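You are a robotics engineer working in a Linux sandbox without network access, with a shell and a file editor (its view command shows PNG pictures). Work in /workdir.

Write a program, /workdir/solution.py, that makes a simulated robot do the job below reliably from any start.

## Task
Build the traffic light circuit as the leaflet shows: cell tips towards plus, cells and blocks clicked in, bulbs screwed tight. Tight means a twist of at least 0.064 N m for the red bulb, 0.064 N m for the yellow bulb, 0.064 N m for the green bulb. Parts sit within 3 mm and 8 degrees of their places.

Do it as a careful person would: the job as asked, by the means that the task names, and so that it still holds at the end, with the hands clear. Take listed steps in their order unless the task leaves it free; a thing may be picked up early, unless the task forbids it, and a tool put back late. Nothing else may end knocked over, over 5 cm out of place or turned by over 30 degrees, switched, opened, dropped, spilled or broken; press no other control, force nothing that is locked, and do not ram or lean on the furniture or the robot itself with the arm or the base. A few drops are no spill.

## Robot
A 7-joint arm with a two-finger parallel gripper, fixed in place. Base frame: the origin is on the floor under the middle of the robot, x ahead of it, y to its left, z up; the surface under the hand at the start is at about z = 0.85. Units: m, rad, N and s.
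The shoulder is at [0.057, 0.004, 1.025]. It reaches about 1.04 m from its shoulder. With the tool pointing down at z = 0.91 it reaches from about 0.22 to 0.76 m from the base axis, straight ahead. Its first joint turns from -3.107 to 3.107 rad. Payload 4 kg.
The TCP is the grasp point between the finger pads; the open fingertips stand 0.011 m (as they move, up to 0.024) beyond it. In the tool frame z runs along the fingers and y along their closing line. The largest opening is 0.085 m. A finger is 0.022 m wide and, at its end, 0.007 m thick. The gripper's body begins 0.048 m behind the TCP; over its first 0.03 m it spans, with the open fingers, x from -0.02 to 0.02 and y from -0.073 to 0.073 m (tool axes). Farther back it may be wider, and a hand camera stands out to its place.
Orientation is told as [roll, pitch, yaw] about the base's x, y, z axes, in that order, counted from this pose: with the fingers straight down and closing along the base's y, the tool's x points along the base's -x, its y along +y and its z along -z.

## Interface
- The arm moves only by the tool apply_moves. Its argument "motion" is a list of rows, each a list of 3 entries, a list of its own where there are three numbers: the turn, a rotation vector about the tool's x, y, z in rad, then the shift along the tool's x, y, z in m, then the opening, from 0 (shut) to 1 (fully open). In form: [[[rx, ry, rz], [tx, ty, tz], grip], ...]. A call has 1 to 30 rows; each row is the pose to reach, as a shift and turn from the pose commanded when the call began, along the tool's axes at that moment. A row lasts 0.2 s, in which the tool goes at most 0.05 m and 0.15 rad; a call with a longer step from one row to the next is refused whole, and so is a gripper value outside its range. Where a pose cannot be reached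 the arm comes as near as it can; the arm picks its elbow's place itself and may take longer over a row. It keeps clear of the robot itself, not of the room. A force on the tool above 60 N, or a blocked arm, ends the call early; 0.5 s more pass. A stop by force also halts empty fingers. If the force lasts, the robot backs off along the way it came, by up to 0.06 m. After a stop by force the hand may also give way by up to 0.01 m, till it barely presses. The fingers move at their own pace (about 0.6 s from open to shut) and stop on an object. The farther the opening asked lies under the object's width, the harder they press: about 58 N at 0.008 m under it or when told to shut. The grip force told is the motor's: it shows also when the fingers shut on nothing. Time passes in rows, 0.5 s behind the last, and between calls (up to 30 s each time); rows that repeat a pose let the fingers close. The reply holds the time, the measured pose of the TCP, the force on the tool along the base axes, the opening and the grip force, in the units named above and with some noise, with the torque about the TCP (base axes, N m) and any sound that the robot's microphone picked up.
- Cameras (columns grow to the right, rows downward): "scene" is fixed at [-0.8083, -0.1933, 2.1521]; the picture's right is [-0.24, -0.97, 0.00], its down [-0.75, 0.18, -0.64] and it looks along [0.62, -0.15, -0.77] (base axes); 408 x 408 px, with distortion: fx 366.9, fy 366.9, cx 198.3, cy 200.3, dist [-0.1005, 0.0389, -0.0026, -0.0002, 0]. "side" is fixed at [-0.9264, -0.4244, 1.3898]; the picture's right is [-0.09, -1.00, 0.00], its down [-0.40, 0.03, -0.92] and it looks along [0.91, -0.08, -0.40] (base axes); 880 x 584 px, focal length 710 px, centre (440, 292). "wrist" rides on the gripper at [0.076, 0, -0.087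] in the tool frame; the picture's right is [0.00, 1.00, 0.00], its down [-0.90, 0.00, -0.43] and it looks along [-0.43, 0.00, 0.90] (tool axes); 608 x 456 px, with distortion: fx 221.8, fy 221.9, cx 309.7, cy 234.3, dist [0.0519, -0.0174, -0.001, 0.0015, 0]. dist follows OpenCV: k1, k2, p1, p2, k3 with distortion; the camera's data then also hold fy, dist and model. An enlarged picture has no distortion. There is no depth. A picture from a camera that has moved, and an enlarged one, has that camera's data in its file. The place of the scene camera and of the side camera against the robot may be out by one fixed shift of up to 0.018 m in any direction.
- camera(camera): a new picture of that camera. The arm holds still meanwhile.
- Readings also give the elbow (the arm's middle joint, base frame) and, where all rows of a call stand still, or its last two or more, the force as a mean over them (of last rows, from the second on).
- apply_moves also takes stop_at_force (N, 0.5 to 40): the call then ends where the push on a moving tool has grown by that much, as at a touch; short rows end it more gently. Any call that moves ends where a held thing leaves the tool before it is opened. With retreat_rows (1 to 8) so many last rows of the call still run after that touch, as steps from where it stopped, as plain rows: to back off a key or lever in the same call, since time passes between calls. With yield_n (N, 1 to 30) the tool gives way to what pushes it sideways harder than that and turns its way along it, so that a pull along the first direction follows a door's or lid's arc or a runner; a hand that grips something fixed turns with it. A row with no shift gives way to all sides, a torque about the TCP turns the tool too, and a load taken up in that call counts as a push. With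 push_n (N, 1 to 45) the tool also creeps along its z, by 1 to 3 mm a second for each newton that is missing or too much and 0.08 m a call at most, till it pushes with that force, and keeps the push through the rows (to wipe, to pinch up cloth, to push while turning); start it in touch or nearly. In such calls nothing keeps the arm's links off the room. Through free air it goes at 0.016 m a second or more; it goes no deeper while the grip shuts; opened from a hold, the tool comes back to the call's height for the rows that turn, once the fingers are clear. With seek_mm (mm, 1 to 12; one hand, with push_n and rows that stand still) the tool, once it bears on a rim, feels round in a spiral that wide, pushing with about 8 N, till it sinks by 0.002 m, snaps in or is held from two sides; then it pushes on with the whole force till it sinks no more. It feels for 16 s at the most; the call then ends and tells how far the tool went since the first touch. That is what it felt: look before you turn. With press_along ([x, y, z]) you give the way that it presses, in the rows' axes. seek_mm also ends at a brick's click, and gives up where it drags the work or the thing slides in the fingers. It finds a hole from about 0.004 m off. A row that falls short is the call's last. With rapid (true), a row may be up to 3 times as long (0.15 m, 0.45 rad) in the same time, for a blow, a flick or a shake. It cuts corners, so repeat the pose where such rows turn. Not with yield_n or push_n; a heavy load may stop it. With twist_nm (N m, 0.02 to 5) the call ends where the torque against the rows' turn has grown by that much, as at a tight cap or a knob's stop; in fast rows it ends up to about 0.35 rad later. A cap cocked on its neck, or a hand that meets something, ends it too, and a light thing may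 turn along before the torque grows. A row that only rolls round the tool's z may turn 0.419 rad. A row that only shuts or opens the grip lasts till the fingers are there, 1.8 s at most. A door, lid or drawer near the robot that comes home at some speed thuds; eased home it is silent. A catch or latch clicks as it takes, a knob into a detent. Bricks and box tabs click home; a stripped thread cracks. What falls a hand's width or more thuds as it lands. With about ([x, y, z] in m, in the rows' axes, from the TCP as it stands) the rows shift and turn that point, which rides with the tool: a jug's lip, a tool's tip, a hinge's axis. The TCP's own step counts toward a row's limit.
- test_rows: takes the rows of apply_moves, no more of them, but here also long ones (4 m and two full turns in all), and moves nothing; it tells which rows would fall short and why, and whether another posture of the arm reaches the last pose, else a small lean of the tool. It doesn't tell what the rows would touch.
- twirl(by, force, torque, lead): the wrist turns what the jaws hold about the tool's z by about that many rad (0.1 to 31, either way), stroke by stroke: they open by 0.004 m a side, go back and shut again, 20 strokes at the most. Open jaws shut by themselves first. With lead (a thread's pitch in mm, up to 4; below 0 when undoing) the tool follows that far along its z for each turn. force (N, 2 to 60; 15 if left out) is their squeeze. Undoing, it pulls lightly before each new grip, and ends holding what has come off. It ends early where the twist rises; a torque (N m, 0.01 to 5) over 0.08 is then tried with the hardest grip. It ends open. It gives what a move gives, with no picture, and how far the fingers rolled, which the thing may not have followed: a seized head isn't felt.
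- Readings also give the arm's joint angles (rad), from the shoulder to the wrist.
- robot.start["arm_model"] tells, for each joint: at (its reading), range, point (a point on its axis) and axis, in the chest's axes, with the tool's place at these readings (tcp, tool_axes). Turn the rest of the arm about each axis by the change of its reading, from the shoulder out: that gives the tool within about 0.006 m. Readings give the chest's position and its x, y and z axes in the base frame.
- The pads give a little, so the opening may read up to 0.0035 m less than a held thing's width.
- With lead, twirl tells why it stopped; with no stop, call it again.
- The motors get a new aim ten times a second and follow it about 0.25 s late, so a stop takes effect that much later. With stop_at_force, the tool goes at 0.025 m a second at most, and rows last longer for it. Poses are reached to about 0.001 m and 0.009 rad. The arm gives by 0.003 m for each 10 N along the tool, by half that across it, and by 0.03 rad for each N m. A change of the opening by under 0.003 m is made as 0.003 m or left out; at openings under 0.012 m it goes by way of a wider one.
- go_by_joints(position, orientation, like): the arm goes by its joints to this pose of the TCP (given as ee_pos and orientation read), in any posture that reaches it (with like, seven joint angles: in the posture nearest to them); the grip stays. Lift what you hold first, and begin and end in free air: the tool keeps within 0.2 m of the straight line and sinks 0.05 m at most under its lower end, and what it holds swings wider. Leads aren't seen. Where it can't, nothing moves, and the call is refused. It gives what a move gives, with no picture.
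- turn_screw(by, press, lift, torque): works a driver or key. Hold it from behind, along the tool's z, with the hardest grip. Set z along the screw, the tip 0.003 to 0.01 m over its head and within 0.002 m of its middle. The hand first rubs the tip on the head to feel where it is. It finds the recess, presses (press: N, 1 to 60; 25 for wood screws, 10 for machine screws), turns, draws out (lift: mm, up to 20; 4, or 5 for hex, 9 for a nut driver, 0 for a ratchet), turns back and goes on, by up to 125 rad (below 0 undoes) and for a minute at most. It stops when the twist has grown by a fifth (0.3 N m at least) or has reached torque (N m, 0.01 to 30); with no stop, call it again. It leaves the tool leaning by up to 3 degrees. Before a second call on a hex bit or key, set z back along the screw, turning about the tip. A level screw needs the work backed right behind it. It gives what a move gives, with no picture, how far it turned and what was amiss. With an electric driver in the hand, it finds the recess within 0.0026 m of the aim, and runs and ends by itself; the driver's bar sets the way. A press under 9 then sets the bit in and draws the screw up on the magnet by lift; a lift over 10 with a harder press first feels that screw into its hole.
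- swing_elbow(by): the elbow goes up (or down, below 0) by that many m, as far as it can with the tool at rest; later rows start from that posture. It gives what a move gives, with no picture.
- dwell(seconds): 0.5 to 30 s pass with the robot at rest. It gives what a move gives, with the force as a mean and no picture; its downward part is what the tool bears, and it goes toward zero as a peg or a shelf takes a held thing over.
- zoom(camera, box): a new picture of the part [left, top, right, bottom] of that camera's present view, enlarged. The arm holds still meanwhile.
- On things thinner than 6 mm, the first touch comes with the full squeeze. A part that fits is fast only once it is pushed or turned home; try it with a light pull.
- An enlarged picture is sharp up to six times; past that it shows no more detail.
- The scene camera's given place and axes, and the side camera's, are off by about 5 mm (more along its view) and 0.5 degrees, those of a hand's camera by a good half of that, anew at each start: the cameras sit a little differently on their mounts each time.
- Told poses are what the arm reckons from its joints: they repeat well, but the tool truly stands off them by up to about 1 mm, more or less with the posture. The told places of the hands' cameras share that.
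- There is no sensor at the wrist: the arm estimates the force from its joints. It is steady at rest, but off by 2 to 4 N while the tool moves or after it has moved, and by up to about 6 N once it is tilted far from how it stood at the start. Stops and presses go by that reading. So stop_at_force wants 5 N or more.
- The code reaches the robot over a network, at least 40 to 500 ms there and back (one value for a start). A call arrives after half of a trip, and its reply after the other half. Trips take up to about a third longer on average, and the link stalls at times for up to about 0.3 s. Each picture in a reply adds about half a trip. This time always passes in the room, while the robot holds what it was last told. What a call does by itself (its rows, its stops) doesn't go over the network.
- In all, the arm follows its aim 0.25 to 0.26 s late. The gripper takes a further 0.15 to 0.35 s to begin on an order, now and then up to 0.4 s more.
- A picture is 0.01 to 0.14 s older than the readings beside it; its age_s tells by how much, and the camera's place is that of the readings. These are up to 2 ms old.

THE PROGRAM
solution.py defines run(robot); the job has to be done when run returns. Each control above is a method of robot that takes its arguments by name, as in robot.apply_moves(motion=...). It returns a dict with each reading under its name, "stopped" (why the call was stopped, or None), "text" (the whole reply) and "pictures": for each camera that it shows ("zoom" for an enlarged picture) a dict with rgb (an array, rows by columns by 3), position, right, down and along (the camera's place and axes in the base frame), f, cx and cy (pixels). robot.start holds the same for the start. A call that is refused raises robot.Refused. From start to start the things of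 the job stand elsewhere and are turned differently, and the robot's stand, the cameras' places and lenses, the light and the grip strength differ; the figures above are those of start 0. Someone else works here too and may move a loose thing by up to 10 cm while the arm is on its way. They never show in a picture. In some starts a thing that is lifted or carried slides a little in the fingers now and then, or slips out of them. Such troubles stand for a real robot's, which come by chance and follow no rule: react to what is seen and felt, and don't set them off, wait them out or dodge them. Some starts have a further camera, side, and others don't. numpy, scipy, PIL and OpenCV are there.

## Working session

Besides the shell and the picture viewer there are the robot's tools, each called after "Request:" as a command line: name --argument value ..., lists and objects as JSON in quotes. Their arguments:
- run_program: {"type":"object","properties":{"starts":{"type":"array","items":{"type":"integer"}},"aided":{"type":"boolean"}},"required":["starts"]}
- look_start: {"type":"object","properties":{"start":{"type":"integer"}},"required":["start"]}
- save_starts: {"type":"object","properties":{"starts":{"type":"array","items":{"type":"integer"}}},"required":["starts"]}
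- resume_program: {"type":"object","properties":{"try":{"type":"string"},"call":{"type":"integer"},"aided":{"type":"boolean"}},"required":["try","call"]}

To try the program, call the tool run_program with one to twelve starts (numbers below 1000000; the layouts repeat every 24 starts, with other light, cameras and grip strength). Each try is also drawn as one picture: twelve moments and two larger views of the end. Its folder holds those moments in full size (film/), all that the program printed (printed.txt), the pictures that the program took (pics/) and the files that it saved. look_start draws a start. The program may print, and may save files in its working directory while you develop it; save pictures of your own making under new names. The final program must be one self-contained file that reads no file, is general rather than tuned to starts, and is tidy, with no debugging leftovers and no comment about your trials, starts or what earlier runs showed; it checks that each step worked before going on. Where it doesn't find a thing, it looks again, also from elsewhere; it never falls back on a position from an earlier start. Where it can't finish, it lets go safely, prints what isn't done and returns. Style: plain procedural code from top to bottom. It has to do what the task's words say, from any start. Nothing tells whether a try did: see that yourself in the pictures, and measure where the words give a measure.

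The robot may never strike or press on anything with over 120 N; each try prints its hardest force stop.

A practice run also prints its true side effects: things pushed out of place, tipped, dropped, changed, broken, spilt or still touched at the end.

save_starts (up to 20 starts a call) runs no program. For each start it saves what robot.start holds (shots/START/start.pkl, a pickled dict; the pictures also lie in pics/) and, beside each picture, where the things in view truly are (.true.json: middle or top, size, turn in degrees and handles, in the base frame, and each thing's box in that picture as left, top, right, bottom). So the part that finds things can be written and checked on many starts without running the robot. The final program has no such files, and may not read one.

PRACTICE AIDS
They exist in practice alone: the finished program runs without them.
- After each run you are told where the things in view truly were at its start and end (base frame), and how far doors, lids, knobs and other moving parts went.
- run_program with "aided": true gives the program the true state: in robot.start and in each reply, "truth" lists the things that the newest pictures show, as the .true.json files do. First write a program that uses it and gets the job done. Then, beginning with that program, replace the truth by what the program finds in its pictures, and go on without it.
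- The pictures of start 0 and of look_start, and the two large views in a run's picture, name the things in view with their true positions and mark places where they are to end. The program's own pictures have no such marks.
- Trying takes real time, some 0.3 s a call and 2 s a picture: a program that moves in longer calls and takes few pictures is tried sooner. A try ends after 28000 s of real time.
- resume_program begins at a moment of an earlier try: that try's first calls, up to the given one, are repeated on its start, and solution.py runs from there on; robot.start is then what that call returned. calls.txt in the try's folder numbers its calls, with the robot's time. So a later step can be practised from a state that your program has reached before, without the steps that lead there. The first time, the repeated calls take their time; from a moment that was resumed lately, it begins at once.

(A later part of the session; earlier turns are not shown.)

Request:
run_program --starts '[212,213,214,215,216,217]' --aided false

```text
start 212: the program ran to its end; ended at 1224 s after 731 calls; force stops 0; side effects: none; picture: runs/037_start212/film.png
truly, at the start (base frame, m): circuit board middle [0.368, -0.274, 0.871], turned -137.0 degrees; round cell middle [0.25, -0.435, 0.881], turned 70.0 degrees; round cell middle [0.156, -0.592, 0.881], turned -175.0 degrees; fuse block middle [0.046, -0.453, 0.866], turned 138.0 degrees; red bulb holder middle [0.696, 0.011, 0.866], turned 41.0 degrees; yellow bulb holder middle [0.576, -0.193, 0.879], turned -139.0 degrees; green bulb holder middle [0.696, -0.087, 0.879], turned -139.0 degrees; red bulb middle [0.312, -0.578, 0.864], turned 120.0 degrees; yellow bulb middle [0.141, -0.349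, 0.862], turned 28.0 degrees; green bulb middle [0.204, -0.664, 0.864], turned 41.0 degrees; red button block middle [0.504, -0.11, 0.876], turned -139.0 degrees; yellow button block middle [0.571, 0.079, 0.862], turned 112.0 degrees; green button block middle [0.564, -0.057, 0.876], turned -139.0 degrees; board marker middle [0.534, -0.364, 0.859], turned 49.0 degrees; big barcoded slide box middle [0.467, -0.552, 0.877], turned -131.0 degrees; bulb board middle [0.17, -0.509, 0.862], turned -135.0 degrees
truly, at the end (base frame, m): circuit board middle [0.368, -0.275, 0.871], turned -138.0 degrees; round cell middle [0.436, -0.305, 0.887], turned -137.0 degrees; round cell middle [0.393, -0.344, 0.887], turned -138.0 degrees; fuse block middle [0.297, -0.337, 0.878], turned -137.0 degrees; red bulb holder middle [0.43, -0.216, 0.882], turned 42.0 degrees; yellow bulb holder middle [0.386, -0.256, 0.882], turned -138.0 degrees; green bulb holder middle [0.341, -0.297, 0.882], turned 42.0 degrees; red bulb middle [0.43, -0.216, 0.915], turned -102.0 degrees; yellow bulb middle [0.386, -0.256, 0.915], turned -91.0 degrees; green bulb middle [0.341, -0.297, 0.915], turned -86.0 degrees; red button block middle [0.392, -0.174, 0.88], turned -137.0 degrees; yellow button block middle [0.348, -0.215, 0.88], turned 43.0 degrees; green button block middle [0.303, -0.255, 0.88], turned -138.0 degrees; bulb board middle [0.17, -0.509, 0.862], turned -135.0 degrees
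The circuit is built.

start 213: the program ran to its end; ended at 1472 s after 901 calls; force stops 0; side effects: none; picture: runs/037_start213/film.png
truly, at the start (base frame, m): circuit board middle [0.452, -0.116, 0.871], turned -87.0 degrees; round cell middle [0.416, -0.344, 0.881], turned 9.0 degrees; round cell middle [0.516, -0.493, 0.881], turned -56.0 degrees; fuse block middle [0.425, -0.47, 0.875], turned -90.0 degrees; red bulb holder middle [0.383, 0.34, 0.865], turned 92.0 degrees; yellow bulb holder middle [0.615, 0.098, 0.865], turned -8.0 degrees; green bulb holder middle [0.535, 0.27, 0.879], turned -90.0 degrees; red bulb middle [0.54, -0.39, 0.877], turned -90.0 degrees; yellow bulb middle [0.344, -0.452, 0.864], turned 97.0 degrees; green bulb middle [0.615, -0.46, 0.864], turned 64.0 degrees; red button block middle [0.425, 0.11, 0.876], turned -90.0 degrees; yellow button block middle [0.614, 0.192, 0.865], turned 25.0 degrees; green button block middle [0.511, 0.038, 0.862], turned 0.0 degrees; bulb board middle [0.48, -0.39, 0.862], turned -90.0 degrees
truly, at the end (base frame, m): circuit board middle [0.452, -0.116, 0.871], turned -88.0 degrees; round cell middle [0.521, -0.142, 0.887], turned -87.0 degrees; round cell middle [0.519, -0.084, 0.887], turned -88.0 degrees; fuse block middle [0.454, -0.211, 0.878], turned -87.0 degrees; red bulb holder middle [0.447, -0.031, 0.882], turned -88.0 degrees; yellow bulb holder middle [0.449, -0.091, 0.882], turned -88.0 degrees; green bulb holder middle [0.452, -0.151, 0.882], turned -88.0 degrees; red bulb middle [0.446, -0.031, 0.915], turned 63.0 degrees; yellow bulb middle [0.449, -0.091, 0.915], turned 139.0 degrees; green bulb middle [0.452, -0.151, 0.915], turned -26.0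 degrees; red button block middle [0.391, -0.034, 0.88], turned -88.0 degrees; yellow button block middle [0.393, -0.094, 0.88], turned -88.0 degrees; green button block middle [0.396, -0.154, 0.88], turned 93.0 degrees; board marker middle [0.635, -0.03, 0.859], turned 94.0 degrees; big barcoded slide box middle [0.72, -0.21, 0.877], turned -86.0 degrees; bulb board middle [0.48, -0.39, 0.862], turned -90.0 degrees
green bulb: it no longer lies as it did
green bulb: it is not where it was looked for
green bulb: it has slid far in the fingers
The circuit is built.

start 214: the program ran to its end; ended at 1554 s after 826 calls; force stops 0; side effects: none; picture: runs/037_start214/film.png
truly, at the start (base frame, m): circuit board middle [0.48, -0.1, 0.871], turned -90.0 degrees; round cell middle [0.394, -0.272, 0.881], turned -113.0 degrees; round cell middle [0.456, -0.398, 0.881], turned 107.0 degrees; fuse block middle [0.411, -0.477, 0.875], turned -92.0 degrees; red bulb holder middle [0.602, 0.308, 0.862], turned 55.0 degrees; yellow bulb holder middle [0.602, 0.071, 0.862], turned -151.0 degrees; green bulb holder middle [0.657, 0.153, 0.862], turned 54.0 degrees; red bulb middle [0.529, -0.401, 0.877], turned -92.0 degrees; yellow bulb middle [0.621, -0.415, 0.864], turned -95.0 degrees; green bulb middle [0.526, -0.48, 0.877], turned -92.0 degrees; red button block middle [0.347, 0.123, 0.865], turned -148.0 degrees; yellow button block middle [0.395, 0.271, 0.876], turned -78.0 degrees; green button block middle [0.412, 0.193, 0.876], turned -78.0 degrees; plug block board middle [0.466, 0.204, 0.859], turned -78.0 degrees; board marker middle [0.635, -0.03, 0.859], turned 94.0 degrees; big barcoded slide box middle [0.72, -0.21, 0.877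], turned -86.0 degrees
truly, at the end (base frame, m): circuit board middle [0.48, -0.1, 0.871], turned -90.0 degrees; round cell middle [0.549, -0.071, 0.887], turned -90.0 degrees; round cell middle [0.548, -0.129, 0.887], turned -90.0 degrees; fuse block middle [0.478, -0.195, 0.878], turned -90.0 degrees; red bulb holder middle [0.479, -0.015, 0.882], turned 90.0 degrees; yellow bulb holder middle [0.479, -0.075, 0.882], turned 90.0 degrees; green bulb holder middle [0.479, -0.135, 0.882], turned 90.0 degrees; red bulb middle [0.479, -0.015, 0.915], turned -104.0 degrees; yellow bulb middle [0.479, -0.075, 0.915], turned 14.0 degrees; green bulb middle [0.478, -0.135, 0.915], turned -180.0 degrees; red button block middle [0.423, -0.015, 0.88], turned 90.0 degrees; yellow button block middle [0.423, -0.075, 0.88], turned -90.0 degrees; green button block middle [0.422, -0.135, 0.88], turned -90.0 degrees; board marker middle [0.635, -0.03, 0.859], turned 94.0 degrees; big barcoded slide box middle [0.72, -0.21, 0.877], turned -86.0 degrees; plug block board middle [0.464, 0.207, 0.859], turned -78.0 degrees
blue fuse block: it is not where it was looked for
The circuit is built.

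start 215: the program ran to its end; ended at 1514 s after 764 calls; force stops 0; side effects: none; picture: runs/037_start215/film.png
truly, at the start (base frame, m): circuit board middle [0.304, -0.304, 0.871], turned -135.0 degrees; round cell middle [0.094, -0.443, 0.881], turned 131.0 degrees; round cell middle [0.137, -0.26, 0.863], turned -20.0 degrees; fuse block middle [0.003, -0.527, 0.875], turned -135.0 degrees; red bulb holder middle [0.475, -0.276, 0.866], turned -134.0 degrees; yellow bulb holder middle [0.375, -0.175, 0.866], turned 47.0 degrees; green bulb holder middle [0.607, 0.044, 0.862], turned 73.0 degrees; red bulb middle [-0.089, -0.523, 0.864], turned 175.0 degrees; yellow bulb middle [0.233, -0.438, 0.864], turned -77.0 degrees; green bulb middle [0.085, -0.608, 0.877], turned -135.0 degrees; red button block middle [0.43, 0.009, 0.865], turned 125.0 degrees; yellow button block middle [0.646, -0.195, 0.862], turned 178.0 degrees; green button block middle [0.47, -0.06, 0.876], turned -135.0 degrees; bulb board middle [0.099, -0.509, 0.862], turned -135.0 degrees; big barcoded slide box middle [0.396, -0.552, 0.877], turned -131.0 degrees; board marker middle [0.463, -0.364, 0.859], turned 49.0 degrees
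truly, at the end (base frame, m): circuit board middle [0.304, -0.304, 0.871], turned -135.0 degrees; round cell middle [0.332, -0.373, 0.887], turned -135.0 degrees; round cell middle [0.373, -0.332, 0.887], turned -135.0 degrees; fuse block middle [0.235, -0.37, 0.878], turned -135.0 degrees; red bulb holder middle [0.363, -0.243, 0.882], turned 45.0 degrees; yellow bulb holder middle [0.321, -0.286, 0.882], turned -135.0 degrees; green bulb holder middle [0.278, -0.328, 0.882], turned -135.0 degrees; red bulb middle [0.363, -0.243, 0.915], turned -54.0 degrees; yellow bulb middle [0.321, -0.286, 0.915], turned 153.0 degrees; green bulb middle [0.278, -0.328, 0.915], turned 94.0 degrees; red button block middle [0.323, -0.203, 0.88], turned -135.0 degrees; yellow button block middle [0.281, -0.246, 0.88], turned -135.0 degrees; green button block middle [0.238, -0.288, 0.88], turned -135.0 degrees; board marker middle [0.463, -0.364, 0.859], turned 49.0 degrees; big barcoded slide box middle [0.396, -0.552, 0.877], turned -131.0 degrees; bulb board middle [0.099, -0.509, 0.862], turned -135.0 degrees
green holder: it has slid far in the fingers
The circuit is built.

start 216: the program ran to its end; ended at 1201 s after 681 calls; force stops 0; side effects: none; picture: runs/037_start216/film.png
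truly, at the start (base frame, m): circuit board middle [0.306, -0.324, 0.871], turned -139.0 degrees; round cell middle [0.084, -0.362, 0.881], turned 77.0 degrees; round cell middle [0.019, -0.475, 0.881], turned 138.0 degrees; fuse block middle [-0.005, -0.517, 0.875], turned -138.0 degrees; red bulb holder middle [0.548, -0.138, 0.879], turned -135.0 degrees; yellow bulb holder middle [0.725, -0.072, 0.871], turned 161.0 degrees; green bulb holder middle [0.605, -0.081, 0.879], turned -135.0 degrees; red bulb middle [0.132, -0.548, 0.877], turned -138.0 degrees; yellow bulb middle [0.191, -0.494, 0.877], turned -138.0 degrees; green bulb middle [0.073, -0.602, 0.877], turned -138.0 degrees; red button block middle [0.414, -0.117, 0.876], turned -135.0 degrees; yellow button block middle [0.451, -0.243, 0.865], turned -135.0 degrees; green button block middle [0.588, 0.062, 0.862], turned -158.0 degrees; board marker middle [0.463, -0.364, 0.859], turned 49.0 degrees; bulb board middle [0.091, -0.503, 0.862], turned -138.0 degrees; big barcoded slide box middle [0.396, -0.552, 0.877], turned -131.0 degrees
truly, at the end (base frame, m): circuit board middle [0.306, -0.324, 0.871], turned -139.0 degrees; round cell middle [0.372, -0.357, 0.887], turned -139.0 degrees; round cell middle [0.329, -0.394, 0.887], turned -139.0 degrees; fuse block middle [0.233, -0.385, 0.878], turned 41.0 degrees; red bulb holder middle [0.369, -0.267, 0.882], turned -139.0 degrees; yellow bulb holder middle [0.324, -0.306, 0.882], turned -139.0 degrees; green bulb holder middle [0.278, -0.345, 0.882], turned 41.0 degrees; red bulb middle [0.369, -0.267, 0.915], turned 134.0 degrees; yellow bulb middle [0.324, -0.306, 0.915], turned -110.0 degrees; green bulb middle [0.278, -0.345, 0.915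], turned 92.0 degrees; red button block middle [0.333, -0.225, 0.88], turned -139.0 degrees; yellow button block middle [0.287, -0.264, 0.88], turned 41.0 degrees; green button block middle [0.242, -0.303, 0.88], turned -139.0 degrees; bulb board middle [0.091, -0.503, 0.862], turned -138.0 degrees
The circuit is built.

start 217: the program ran to its end; ended at 1523 s after 922 calls; force stops 0; side effects: none; picture: runs/037_start217/film.png
truly, at the start (base frame, m): circuit board middle [0.375, -0.375, 0.871], turned -135.0 degrees; round cell middle [0.143, -0.6, 0.881], turned -51.0 degrees; round cell middle [0.249, -0.451, 0.863], turned -43.0 degrees; fuse block middle [0.064, -0.597, 0.875], turned -133.0 degrees; red bulb holder middle [0.61, -0.216, 0.879], turned -147.0 degrees; yellow bulb holder middle [0.543, -0.259, 0.879], turned -147.0 degrees; green bulb holder middle [0.705, -0.038, 0.862], turned 113.0 degrees; red bulb middle [0.202, -0.617, 0.877], turned -133.0 degrees; yellow bulb middle [0.254, -0.71, 0.864], turned 154.0 degrees; green bulb middle [0.147, -0.676, 0.877], turned -133.0 degrees; red button block middle [0.483, -0.167, 0.876], turned -147.0 degrees; yellow button block middle [0.617, -0.08, 0.876], turned -147.0 degrees; green button block middle [0.541, -0.013, 0.862], turned -40.0 degrees
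truly, at the end (base frame, m): circuit board middle [0.375, -0.375, 0.871], turned -135.0 degrees; round cell middle [0.443, -0.403, 0.887], turned -135.0 degrees; round cell middle [0.402, -0.444, 0.887], turned -135.0 degrees; fuse block middle [0.306, -0.441, 0.878], turned 45.0 degrees; red bulb holder middle [0.434, -0.314, 0.883], turned -135.0 degrees; yellow bulb holder middle [0.391, -0.357, 0.882], turned -135.0 degrees; green bulb holder middle [0.349, -0.399, 0.882], turned -135.0 degrees; red bulb middle [0.434, -0.314, 0.915], turned 39.0 degrees; yellow bulb middle [0.391, -0.357, 0.915], turned -146.0 degrees; green bulb middle [0.348, -0.398, 0.915], turned 90.0 degrees; red button block middle [0.394, -0.274, 0.88], turned -135.0 degrees; yellow button block middle [0.352, -0.317, 0.88], turned -135.0 degrees; green button block middle [0.309, -0.359, 0.88], turned 45.0 degrees; bulb board middle [0.158, -0.576, 0.862], turned -133.0 degrees; board marker middle [0.534, -0.435, 0.859], turned 49.0 degrees; big barcoded slide box middle [0.467, -0.622, 0.877], turned -131.0 degrees
yellow button block: the arm did not get there: stopped in row 8: the held thing left the tool; the commanded pose is now the measured one
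yellow button block: it is not where it was looked for
green button block: it no longer lies as it did
green button block: it is not where it was looked for
The circuit is built.
```

```bash
cd /workdir; cmp solution.py final_v2.py && echo same
```

```text
same
```

Request:
run_program --starts '[218,219,220,221,222,223]' --aided false

```text
start 218: the program ran to its end; ended at 959 s after 561 calls; force stops 0; side effects: none; picture: runs/038_start218/film.png
truly, at the start (base frame, m): circuit board middle [0.315, -0.329, 0.871], turned -136.0 degrees; round cell middle [0.047, -0.506, 0.881], turned -178.0 degrees; round cell middle [0.137, -0.556, 0.881], turned 146.0 degrees; fuse block middle [0.041, -0.58, 0.875], turned -132.0 degrees; red bulb holder middle [0.619, -0.168, 0.879], turned -130.0 degrees; yellow bulb holder middle [0.568, -0.229, 0.879], turned -130.0 degrees; green bulb holder middle [0.67, -0.106, 0.879], turned -130.0 degrees; red bulb middle [0.18, -0.597, 0.877], turned -132.0 degrees; yellow bulb middle [0.233, -0.537, 0.877], turned -132.0 degrees; green bulb middle [0.127, -0.657, 0.877], turned -132.0 degrees; red button block middle [0.418, -0.214, 0.862], turned -150.0 degrees; yellow button block middle [0.51, 0.022, 0.862], turned 100.0 degrees; green button block middle [0.535, -0.097, 0.876], turned -130.0 degrees; plug block board middle [0.577, -0.132, 0.859], turned -130.0 degrees; board marker middle [0.498, -0.4, 0.859], turned 49.0 degrees; parcel tape roll middle [0.771, -0.219, 0.874], turned 45.0 degrees
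truly, at the end (base frame, m): circuit board middle [0.315, -0.329, 0.871], turned -136.0 degrees; round cell middle [0.383, -0.358, 0.887], turned -136.0 degrees; round cell middle [0.341, -0.398, 0.887], turned -136.0 degrees; fuse block middle [0.245, -0.393, 0.878], turned -136.0 degrees; red bulb holder middle [0.375, -0.269, 0.882], turned -136.0 degrees; yellow bulb holder middle [0.331, -0.311, 0.883], turned -136.0 degrees; green bulb holder middle [0.288, -0.352, 0.882], turned -136.0 degrees; red bulb middle [0.375, -0.269, 0.915], turned -159.0 degrees; yellow bulb middle [0.332, -0.311, 0.915], turned -93.0 degrees; green bulb middle [0.288, -0.352, 0.915], turned 145.0 degrees; red button block middle [0.336, -0.228, 0.88], turned -136.0 degrees; yellow button block middle [0.292, -0.27, 0.88], turned -137.0 degrees; green button block middle [0.249, -0.312, 0.88], turned -136.0 degrees; bulb board middle [0.136, -0.556, 0.862], turned -132.0 degrees; board marker middle [0.498, -0.4, 0.859], turned 49.0 degrees; big barcoded slide box middle [0.431, -0.587, 0.877], turned -131.0 degrees
The circuit is built.

start 219: the program ran to its end; ended at 2090 s after 997 calls; force stops 0; side effects: none; picture: runs/038_start219/film.png
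truly, at the start (base frame, m): circuit board middle [0.43, -0.05, 0.871], turned -90.0 degrees; round cell middle [0.429, -0.334, 0.881], turned 149.0 degrees; round cell middle [0.43, -0.255, 0.881], turned -4.0 degrees; fuse block middle [0.431, -0.499, 0.862], turned -90.0 degrees; red bulb holder middle [0.652, 0.091, 0.862], turned 38.0 degrees; yellow bulb holder middle [0.561, 0.141, 0.866], turned 1.0 degrees; green bulb holder middle [0.3, 0.317, 0.866], turned -180.0 degrees; red bulb middle [0.293, -0.376, 0.864], turned 122.0 degrees; yellow bulb middle [0.56, -0.236, 0.862], turned -77.0 degrees; green bulb middle [0.432, -0.193, 0.864], turned -9.0 degrees; red button block middle [0.403, 0.096, 0.865], turned -84.0 degrees; yellow button block middle [0.636, 0.22, 0.862], turned -12.0 degrees; green button block middle [0.375, 0.24, 0.876], turned -90.0 degrees; bulb board middle [0.43, -0.34, 0.862], turned -90.0 degrees; big barcoded slide box middle [0.67, -0.16, 0.877], turned -86.0 degrees; clock box middle [0.68, -0.34, 0.89], turned -98.0 degrees
truly, at the end (base frame, m): circuit board middle [0.43, -0.05, 0.871], turned -90.0 degrees; round cell middle [0.498, -0.079, 0.887], turned -90.0 degrees; round cell middle [0.498, -0.021, 0.887], turned -90.0 degrees; fuse block middle [0.428, -0.145, 0.878], turned 90.0 degrees; red bulb holder middle [0.429, 0.035, 0.882], turned -90.0 degrees; yellow bulb holder middle [0.429, -0.025, 0.882], turned -90.0 degrees; green bulb holder middle [0.429, -0.085, 0.882], turned -90.0 degrees; red bulb middle [0.428, 0.035, 0.915], turned -159.0 degrees; yellow bulb middle [0.428, -0.025, 0.915], turned 104.0 degrees; green bulb middle [0.429, -0.085, 0.915], turned 156.0 degrees; red button block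 middle [0.372, 0.035, 0.88], turned -90.0 degrees; yellow button block middle [0.372, -0.025, 0.88], turned -90.0 degrees; green button block middle [0.372, -0.085, 0.88], turned -90.0 degrees; board marker middle [0.585, 0.02, 0.859], turned 94.0 degrees; big barcoded slide box middle [0.67, -0.16, 0.877], turned -86.0 degrees; bulb board middle [0.43, -0.34, 0.862], turned -90.0 degrees
round cell: it no longer lies as it did
round cell: it is not where it was looked for
The circuit is built.

start 220: the program ran to its end; ended at 1134 s after 663 calls; force stops 0; side effects: none; picture: runs/038_start220/film.png
truly, at the start (base frame, m): circuit board middle [0.319, -0.246, 0.871], turned -129.0 degrees; round cell middle [0.33, -0.526, 0.863], turned -134.0 degrees; round cell middle [0.086, -0.35, 0.881], turned 4.0 degrees; fuse block middle [0.142, -0.65, 0.862], turned -26.0 degrees; red bulb holder middle [0.737, -0.066, 0.862], turned 112.0 degrees; yellow bulb holder middle [0.527, -0.159, 0.879], turned -135.0 degrees; green bulb holder middle [0.64, -0.046, 0.879], turned -135.0 degrees; red bulb middle [0.161, -0.51, 0.877], turned -134.0 degrees; yellow bulb middle [0.217, -0.453, 0.877], turned -134.0 degrees; green bulb middle [0.105, -0.568, 0.877], turned -134.0 degrees; red button block middle [0.449, -0.081, 0.876], turned -135.0 degrees; yellow button block middle [0.562, 0.032, 0.876], turned -135.0 degrees; green button block middle [0.538, 0.123, 0.862], turned -1.0 degrees; plug block board middle [0.544, -0.064, 0.859], turned -135.0 degrees; board marker middle [0.498, -0.329, 0.859], turned 49.0 degrees; parcel tape roll middle [0.771, -0.149, 0.874], turned 45.0 degrees
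truly, at the end (base frame, m): circuit board middle [0.319, -0.246, 0.871], turned -129.0 degrees; round cell middle [0.354, -0.311, 0.887], turned -129.0 degrees; round cell middle [0.391, -0.266, 0.887], turned -129.0 degrees; fuse block middle [0.258, -0.319, 0.878], turned 51.0 degrees; red bulb holder middle [0.371, -0.179, 0.883], turned 51.0 degrees; yellow bulb holder middle [0.334, -0.225, 0.883], turned -129.0 degrees; green bulb holder middle [0.296, -0.272, 0.882], turned 51.0 degrees; red bulb middle [0.371, -0.178, 0.915], turned -38.0 degrees; yellow bulb middle [0.334, -0.225, 0.915], turned 7.0 degrees; green bulb middle [0.296, -0.272, 0.915], turned 126.0 degrees; red button block middle [0.328, -0.143, 0.88], turned -129.0 degrees; yellow button block middle [0.29, -0.19, 0.88], turned -129.0 degrees; green button block middle [0.252, -0.237, 0.88], turned -129.0 degrees; board marker middle [0.498, -0.329, 0.859], turned 49.0 degrees; big barcoded slide box middle [0.431, -0.516, 0.877], turned -131.0 degrees; bulb board middle [0.12, -0.468, 0.862], turned -135.0 degrees
The circuit is built.

start 221: the program ran to its end; ended at 1276 s after 724 calls; force stops 0; side effects: none; picture: runs/038_start221/film.png
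truly, at the start (base frame, m): circuit board middle [0.48, -0.1, 0.871], turned -90.0 degrees; round cell middle [0.484, -0.45, 0.881], turned 49.0 degrees; round cell middle [0.642, -0.559, 0.863], turned -143.0 degrees; fuse block middle [0.425, -0.47, 0.875], turned -90.0 degrees; red bulb holder middle [0.516, 0.199, 0.879], turned -93.0 degrees; yellow bulb holder middle [0.511, 0.119, 0.879], turned -93.0 degrees; green bulb holder middle [0.521, 0.279, 0.879], turned -93.0 degrees; red bulb middle [0.54, -0.39, 0.877], turned -90.0 degrees; yellow bulb middle [0.626, -0.243, 0.864], turned -23.0 degrees; green bulb middle [0.61, -0.399, 0.864], turned 83.0 degrees; red button block middle [0.513, 0.046, 0.862], turned -172.0 degrees; yellow button block middle [0.699, 0.117, 0.862], turned -24.0 degrees; green button block middle [0.406, 0.205, 0.876], turned -93.0 degrees; board marker middle [0.635, -0.03, 0.859], turned 94.0 degrees; big barcoded slide box middle [0.72, -0.21, 0.877], turned -86.0 degrees; bulb board middle [0.48, -0.39, 0.862], turned -90.0 degrees
truly, at the end (base frame, m): circuit board middle [0.48, -0.1, 0.871], turned -90.0 degrees; round cell middle [0.548, -0.129, 0.887], turned -91.0 degrees; round cell middle [0.548, -0.071, 0.887], turned -90.0 degrees; fuse block middle [0.478, -0.195, 0.878], turned -90.0 degrees; red bulb holder middle [0.479, -0.015, 0.883], turned -90.0 degrees; yellow bulb holder middle [0.478, -0.075, 0.883], turned -90.0 degrees; green bulb holder middle [0.478, -0.135, 0.882], turned -90.0 degrees; red bulb middle [0.479, -0.015, 0.915], turned 20.0 degrees; yellow bulb middle [0.478, -0.075, 0.915], turned 36.0 degrees; green bulb middle [0.478, -0.135, 0.915], turned 146.0 degrees; red button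 block middle [0.422, -0.015, 0.88], turned 90.0 degrees; yellow button block middle [0.422, -0.075, 0.88], turned -90.0 degrees; green button block middle [0.422, -0.135, 0.88], turned -90.0 degrees
round cell: the fingers met something on the way down
The circuit is built.

start 222: the program ran to its end; ended at 1269 s after 660 calls; force stops 0; side effects: none; picture: runs/038_start222/film.png
truly, at the start (base frame, m): circuit board middle [0.446, -0.314, 0.871], turned -141.0 degrees; round cell middle [0.195, -0.558, 0.881], turned 47.0 degrees; round cell middle [0.37, -0.515, 0.881], turned 162.0 degrees; fuse block middle [0.129, -0.52, 0.875], turned -134.0 degrees; red bulb holder middle [0.712, -0.139, 0.879], turned -133.0 degrees; yellow bulb holder middle [0.658, -0.198, 0.879], turned -133.0 degrees; green bulb holder middle [0.744, -0.223, 0.865], turned -52.0 degrees; red bulb middle [0.267, -0.543, 0.877], turned -134.0 degrees; yellow bulb middle [0.323, -0.486, 0.877], turned -134.0 degrees; green bulb middle [0.211, -0.6, 0.877], turned -134.0 degrees; red button block middle [0.577, -0.124, 0.876], turned -133.0 degrees; yellow button block middle [0.591, 0.034, 0.862], turned 141.0 degrees; green button block middle [0.631, -0.065, 0.876], turned -133.0 degrees; board marker middle [0.605, -0.364, 0.859], turned 49.0 degrees; big barcoded slide box middle [0.537, -0.552, 0.877], turned -131.0 degrees; plug block board middle [0.671, -0.102, 0.859], turned -133.0 degrees
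truly, at the end (base frame, m): circuit board middle [0.447, -0.314, 0.871], turned -141.0 degrees; round cell middle [0.512, -0.348, 0.887], turned -140.0 degrees; round cell middle [0.467, -0.385, 0.887], turned -140.0 degrees; fuse block middle [0.372, -0.373, 0.878], turned 39.0 degrees; red bulb holder middle [0.511, -0.259, 0.882], turned -141.0 degrees; yellow bulb holder middle [0.465, -0.297, 0.882], turned -141.0 degrees; green bulb holder middle [0.418, -0.335, 0.882], turned -141.0 degrees; red bulb middle [0.511, -0.258, 0.915], turned -106.0 degrees; yellow bulb middle [0.464, -0.296, 0.915], turned 11.0 degrees; green bulb middle [0.418, -0.334, 0.915], turned -76.0 degrees; red button block middle [0.476, -0.215, 0.88], turned -140.0 degrees; yellow button block middle [0.429, -0.253, 0.88], turned -140.0 degrees; green button block middle [0.383, -0.291, 0.88], turned -141.0 degrees; board marker middle [0.605, -0.364, 0.859], turned 49.0 degrees; plug block board middle [0.673, -0.099, 0.859], turned -133.0 degrees
red holder: it did not come up with the fingers
green button block: the arm did not get there: stopped in row 8: the held thing left the tool; the commanded pose is now the measured one
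The circuit is built.

start 223: the program ran to its end; ended at 1320 s after 718 calls; force stops 0; side effects: none; picture: runs/038_start223/film.png
truly, at the start (base frame, m): circuit board middle [0.279, -0.306, 0.871], turned 47.0 degrees; round cell middle [-0.054, -0.517, 0.881], turned -145.0 degrees; round cell middle [0.172, -0.583, 0.881], turned -3.0 degrees; fuse block middle [0.001, -0.537, 0.875], turned -134.0 degrees; red bulb holder middle [0.67, -0.055, 0.866], turned 45.0 degrees; yellow bulb holder middle [0.388, -0.03, 0.865], turned 132.0 degrees; green bulb holder middle [0.605, -0.081, 0.879], turned -135.0 degrees; red bulb middle [0.02, -0.398, 0.864], turned 81.0 degrees; yellow bulb middle [0.195, -0.503, 0.877], turned -134.0 degrees; green bulb middle [0.083, -0.617, 0.877], turned -134.0 degrees; red button block middle [0.351, -0.155, 0.862], turned -134.0 degrees; yellow button block middle [0.562, 0.106, 0.862], turned 81.0 degrees; green button block middle [0.636, -0.266, 0.862], turned -53.0 degrees; bulb board middle [0.096, -0.518, 0.862], turned -134.0 degrees; big barcoded slide box middle [0.396, -0.552, 0.877], turned -131.0 degrees; clock box middle [0.276, -0.686, 0.89], turned -143.0 degrees
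truly, at the end (base frame, m): circuit board middle [0.279, -0.307, 0.871], turned 47.0 degrees; round cell middle [0.21, -0.281, 0.887], turned 47.0 degrees; round cell middle [0.25, -0.239, 0.887], turned 47.0 degrees; fuse block middle [0.346, -0.239, 0.878], turned -134.0 degrees; red bulb holder middle [0.223, -0.37, 0.882], turned -133.0 degrees; yellow bulb holder middle [0.264, -0.326, 0.882], turned -133.0 degrees; green bulb holder middle [0.305, -0.283, 0.882], turned 47.0 degrees; red bulb middle [0.223, -0.37, 0.915], turned -61.0 degrees; yellow bulb middle [0.264, -0.326, 0.915], turned -79.0 degrees; green bulb middle [0.305, -0.282, 0.915], turned 5.0 degrees; red button block middle [0.263, -0.408, 0.88], turned -133.0 degrees; yellow button block middle [0.304, -0.365, 0.88], turned 46.0 degrees; green button block middle [0.346, -0.321, 0.88], turned -133.0 degrees; board marker middle [0.463, -0.364, 0.859], turned 49.0 degrees; big barcoded slide box middle [0.396, -0.552, 0.877], turned -131.0 degrees; bulb board middle [0.096, -0.518, 0.862], turned -134.0 degrees
The circuit is built.
```

```bash
cd /workdir; ls runs/038_start223/pics | tail -8; ls runs/038_start223/film; python3 - <<'E'
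import glob,cv2,numpy as np,re
tiles=[]
for s in range(212,224):
    d=glob.glob('runs/03[5-8]_start%d'%s)[0]
    fs=[f for f in glob.glob(d+'/pics/*.png')+glob.glob(d+'/pics/*.jpg')]
    fs.sort(key=lambda f:int(re.findall(r'(\d+)_',f.split('/')[-1])[0]))
    im=cv2.resize(cv2.imread(fs[-1]),(420,315),interpolation=cv2.INTER_AREA)
    cv2.putText(im,str(s),(5,22),0,0.8,(255,255,255),2); tiles.append(im)
cv2.imwrite('pics/ends.png',np.vstack([np.hstack(tiles[i:i+4]) for i in range(0,12,4)]))
E
```

```text
765_zoom.json
765_zoom.png
767_zoom.json
767_zoom.png
770_zoom.json
770_zoom.png
772_zoom.json
772_zoom.png
00_0s.png
01_37s.png
02_73s.png
03_142s.png
04_204s.png
05_284s.png
06_360s.png
07_499s.png
08_724s.png
09_979s.png
10_1146s.png
11_1320s.png
```

View /workdir/pics/ends.png

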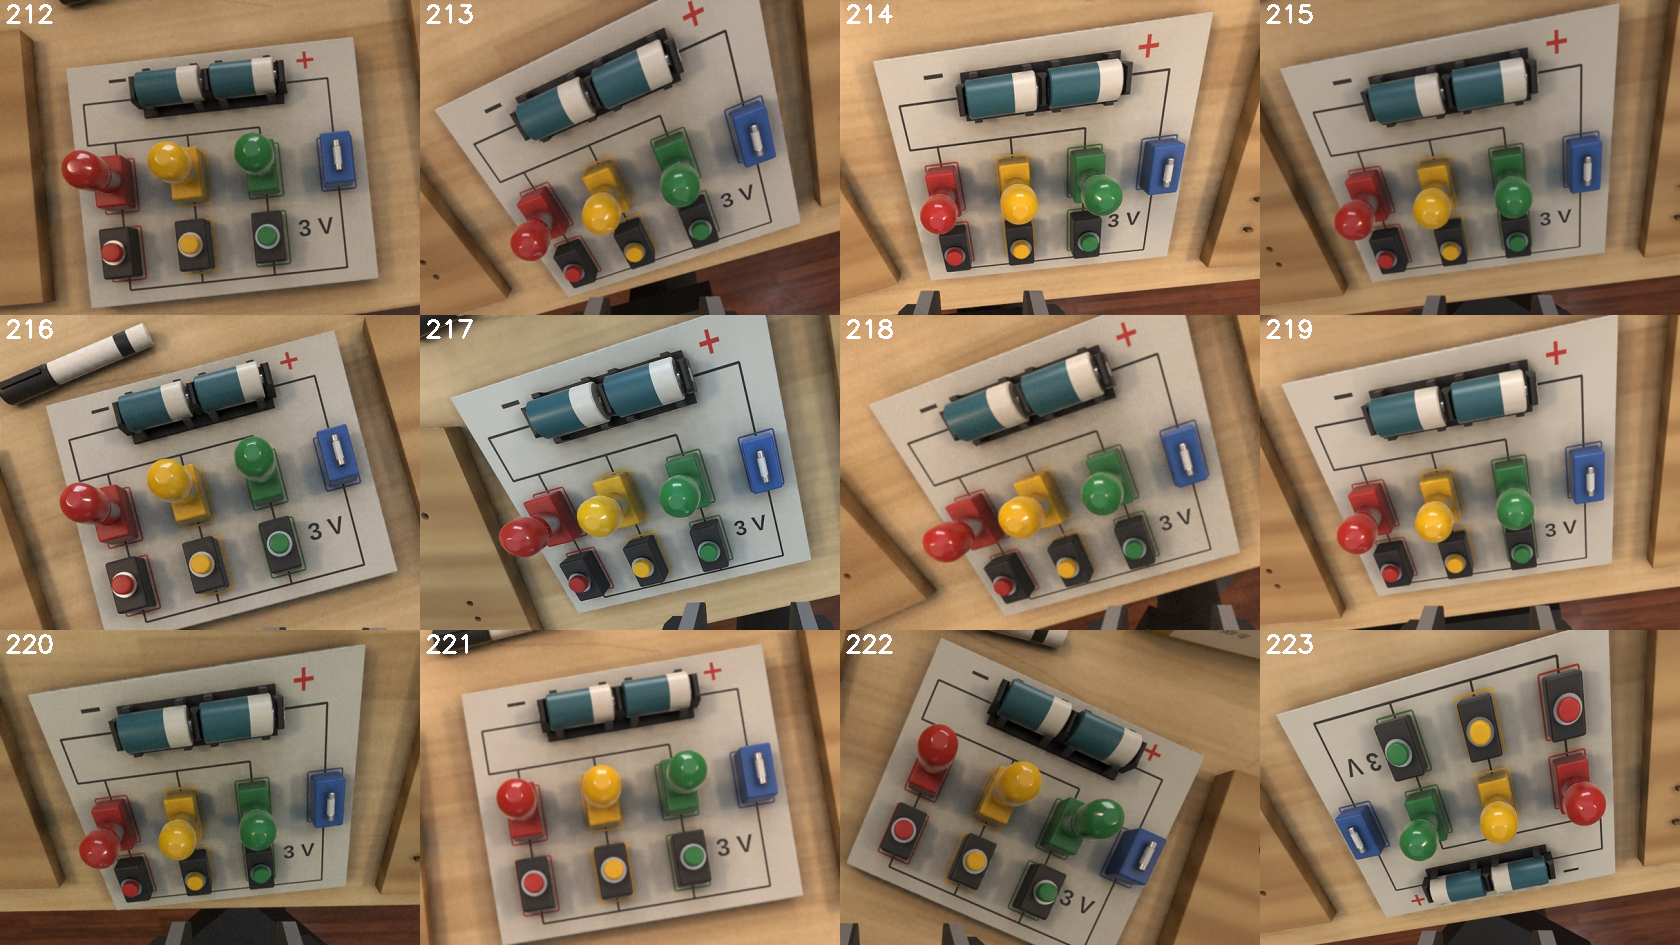

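```bash
cd /workdir; cmp solution.py final_v2.py && echo same; grep -n -i -E "open\(|import |truth|debug|pickle|sleep|trial|start [0-9]|earlier|TODO|print\(" solution.py; grep -n "#" solution.py | cut -c1-150
```

```text
same
7:from contextlib import suppress
8:from itertools import product
9:from types import SimpleNamespace as Record
11:import cv2
12:import numpy as np
13:from scipy import ndimage
14:from scipy.spatial.transform import Rotation
1884:            print(f"{part.kind.name}: {trouble}")
1916:        print(f"Stopped: {trouble}")
1921:    print("Not done: " + ", ".join(missing) if missing else "The circuit is built.")
30:# ---------------------------------------------------------------- geometry
99:# ---------------------------------------------------------------- arm
242:# ---------------------------------------------------------------- pictures
329:# ---------------------------------------------------------------- colours
368:# ---------------------------------------------------------------- fitting
442:# ---------------------------------------------------------------- circuit board
544:# ---------------------------------------------------------------- trays
625:# ---------------------------------------------------------------- shapes of the parts
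675:# ---------------------------------------------------------------- finding a part's pose
897:# ---------------------------------------------------------------- what stands in the way
997:# ---------------------------------------------------------------- room for the hand
1119:# ---------------------------------------------------------------- choosing grips and places
1292:# ---------------------------------------------------------------- looking round
1619:# ---------------------------------------------------------------- taking and putting
1807:# ---------------------------------------------------------------- the job
```

```bash
cd /workdir; for d in runs/00[1-6]_*; do echo "$d: $(wc -l < $d/solution.py) lines, $(wc -l < $d/calls.txt) calls, truth used: $(grep -c truth $d/solution.py)"; done; echo; for p in "slid far|left the tool|did not come up|slipped" "met something" "does not go onto" "no longer lies|not where it was"; do echo "$p: $(grep -l -E "$p" runs/03[5-8]_*/printed.txt | wc -l)"; done; grep -c "The circuit is built" runs/03[5-8]_*/printed.txt | grep -c ":1"; cmp solution.py runs/038_start223/solution.py && echo "final file is the tried one"
```

```text
runs/003_start0: 9 lines, 8 calls, truth used: 0
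runs/004_start0: 32 lines, 7 calls, truth used: 1
runs/005_start0: 22 lines, 51 calls, truth used: 1
runs/006_start2: 21 lines, 31 calls, truth used: 0

slid far|left the tool|did not come up|slipped: 6
met something: 2
does not go onto: 2
no longer lies|not where it was: 10
24
final file is the tried one
```

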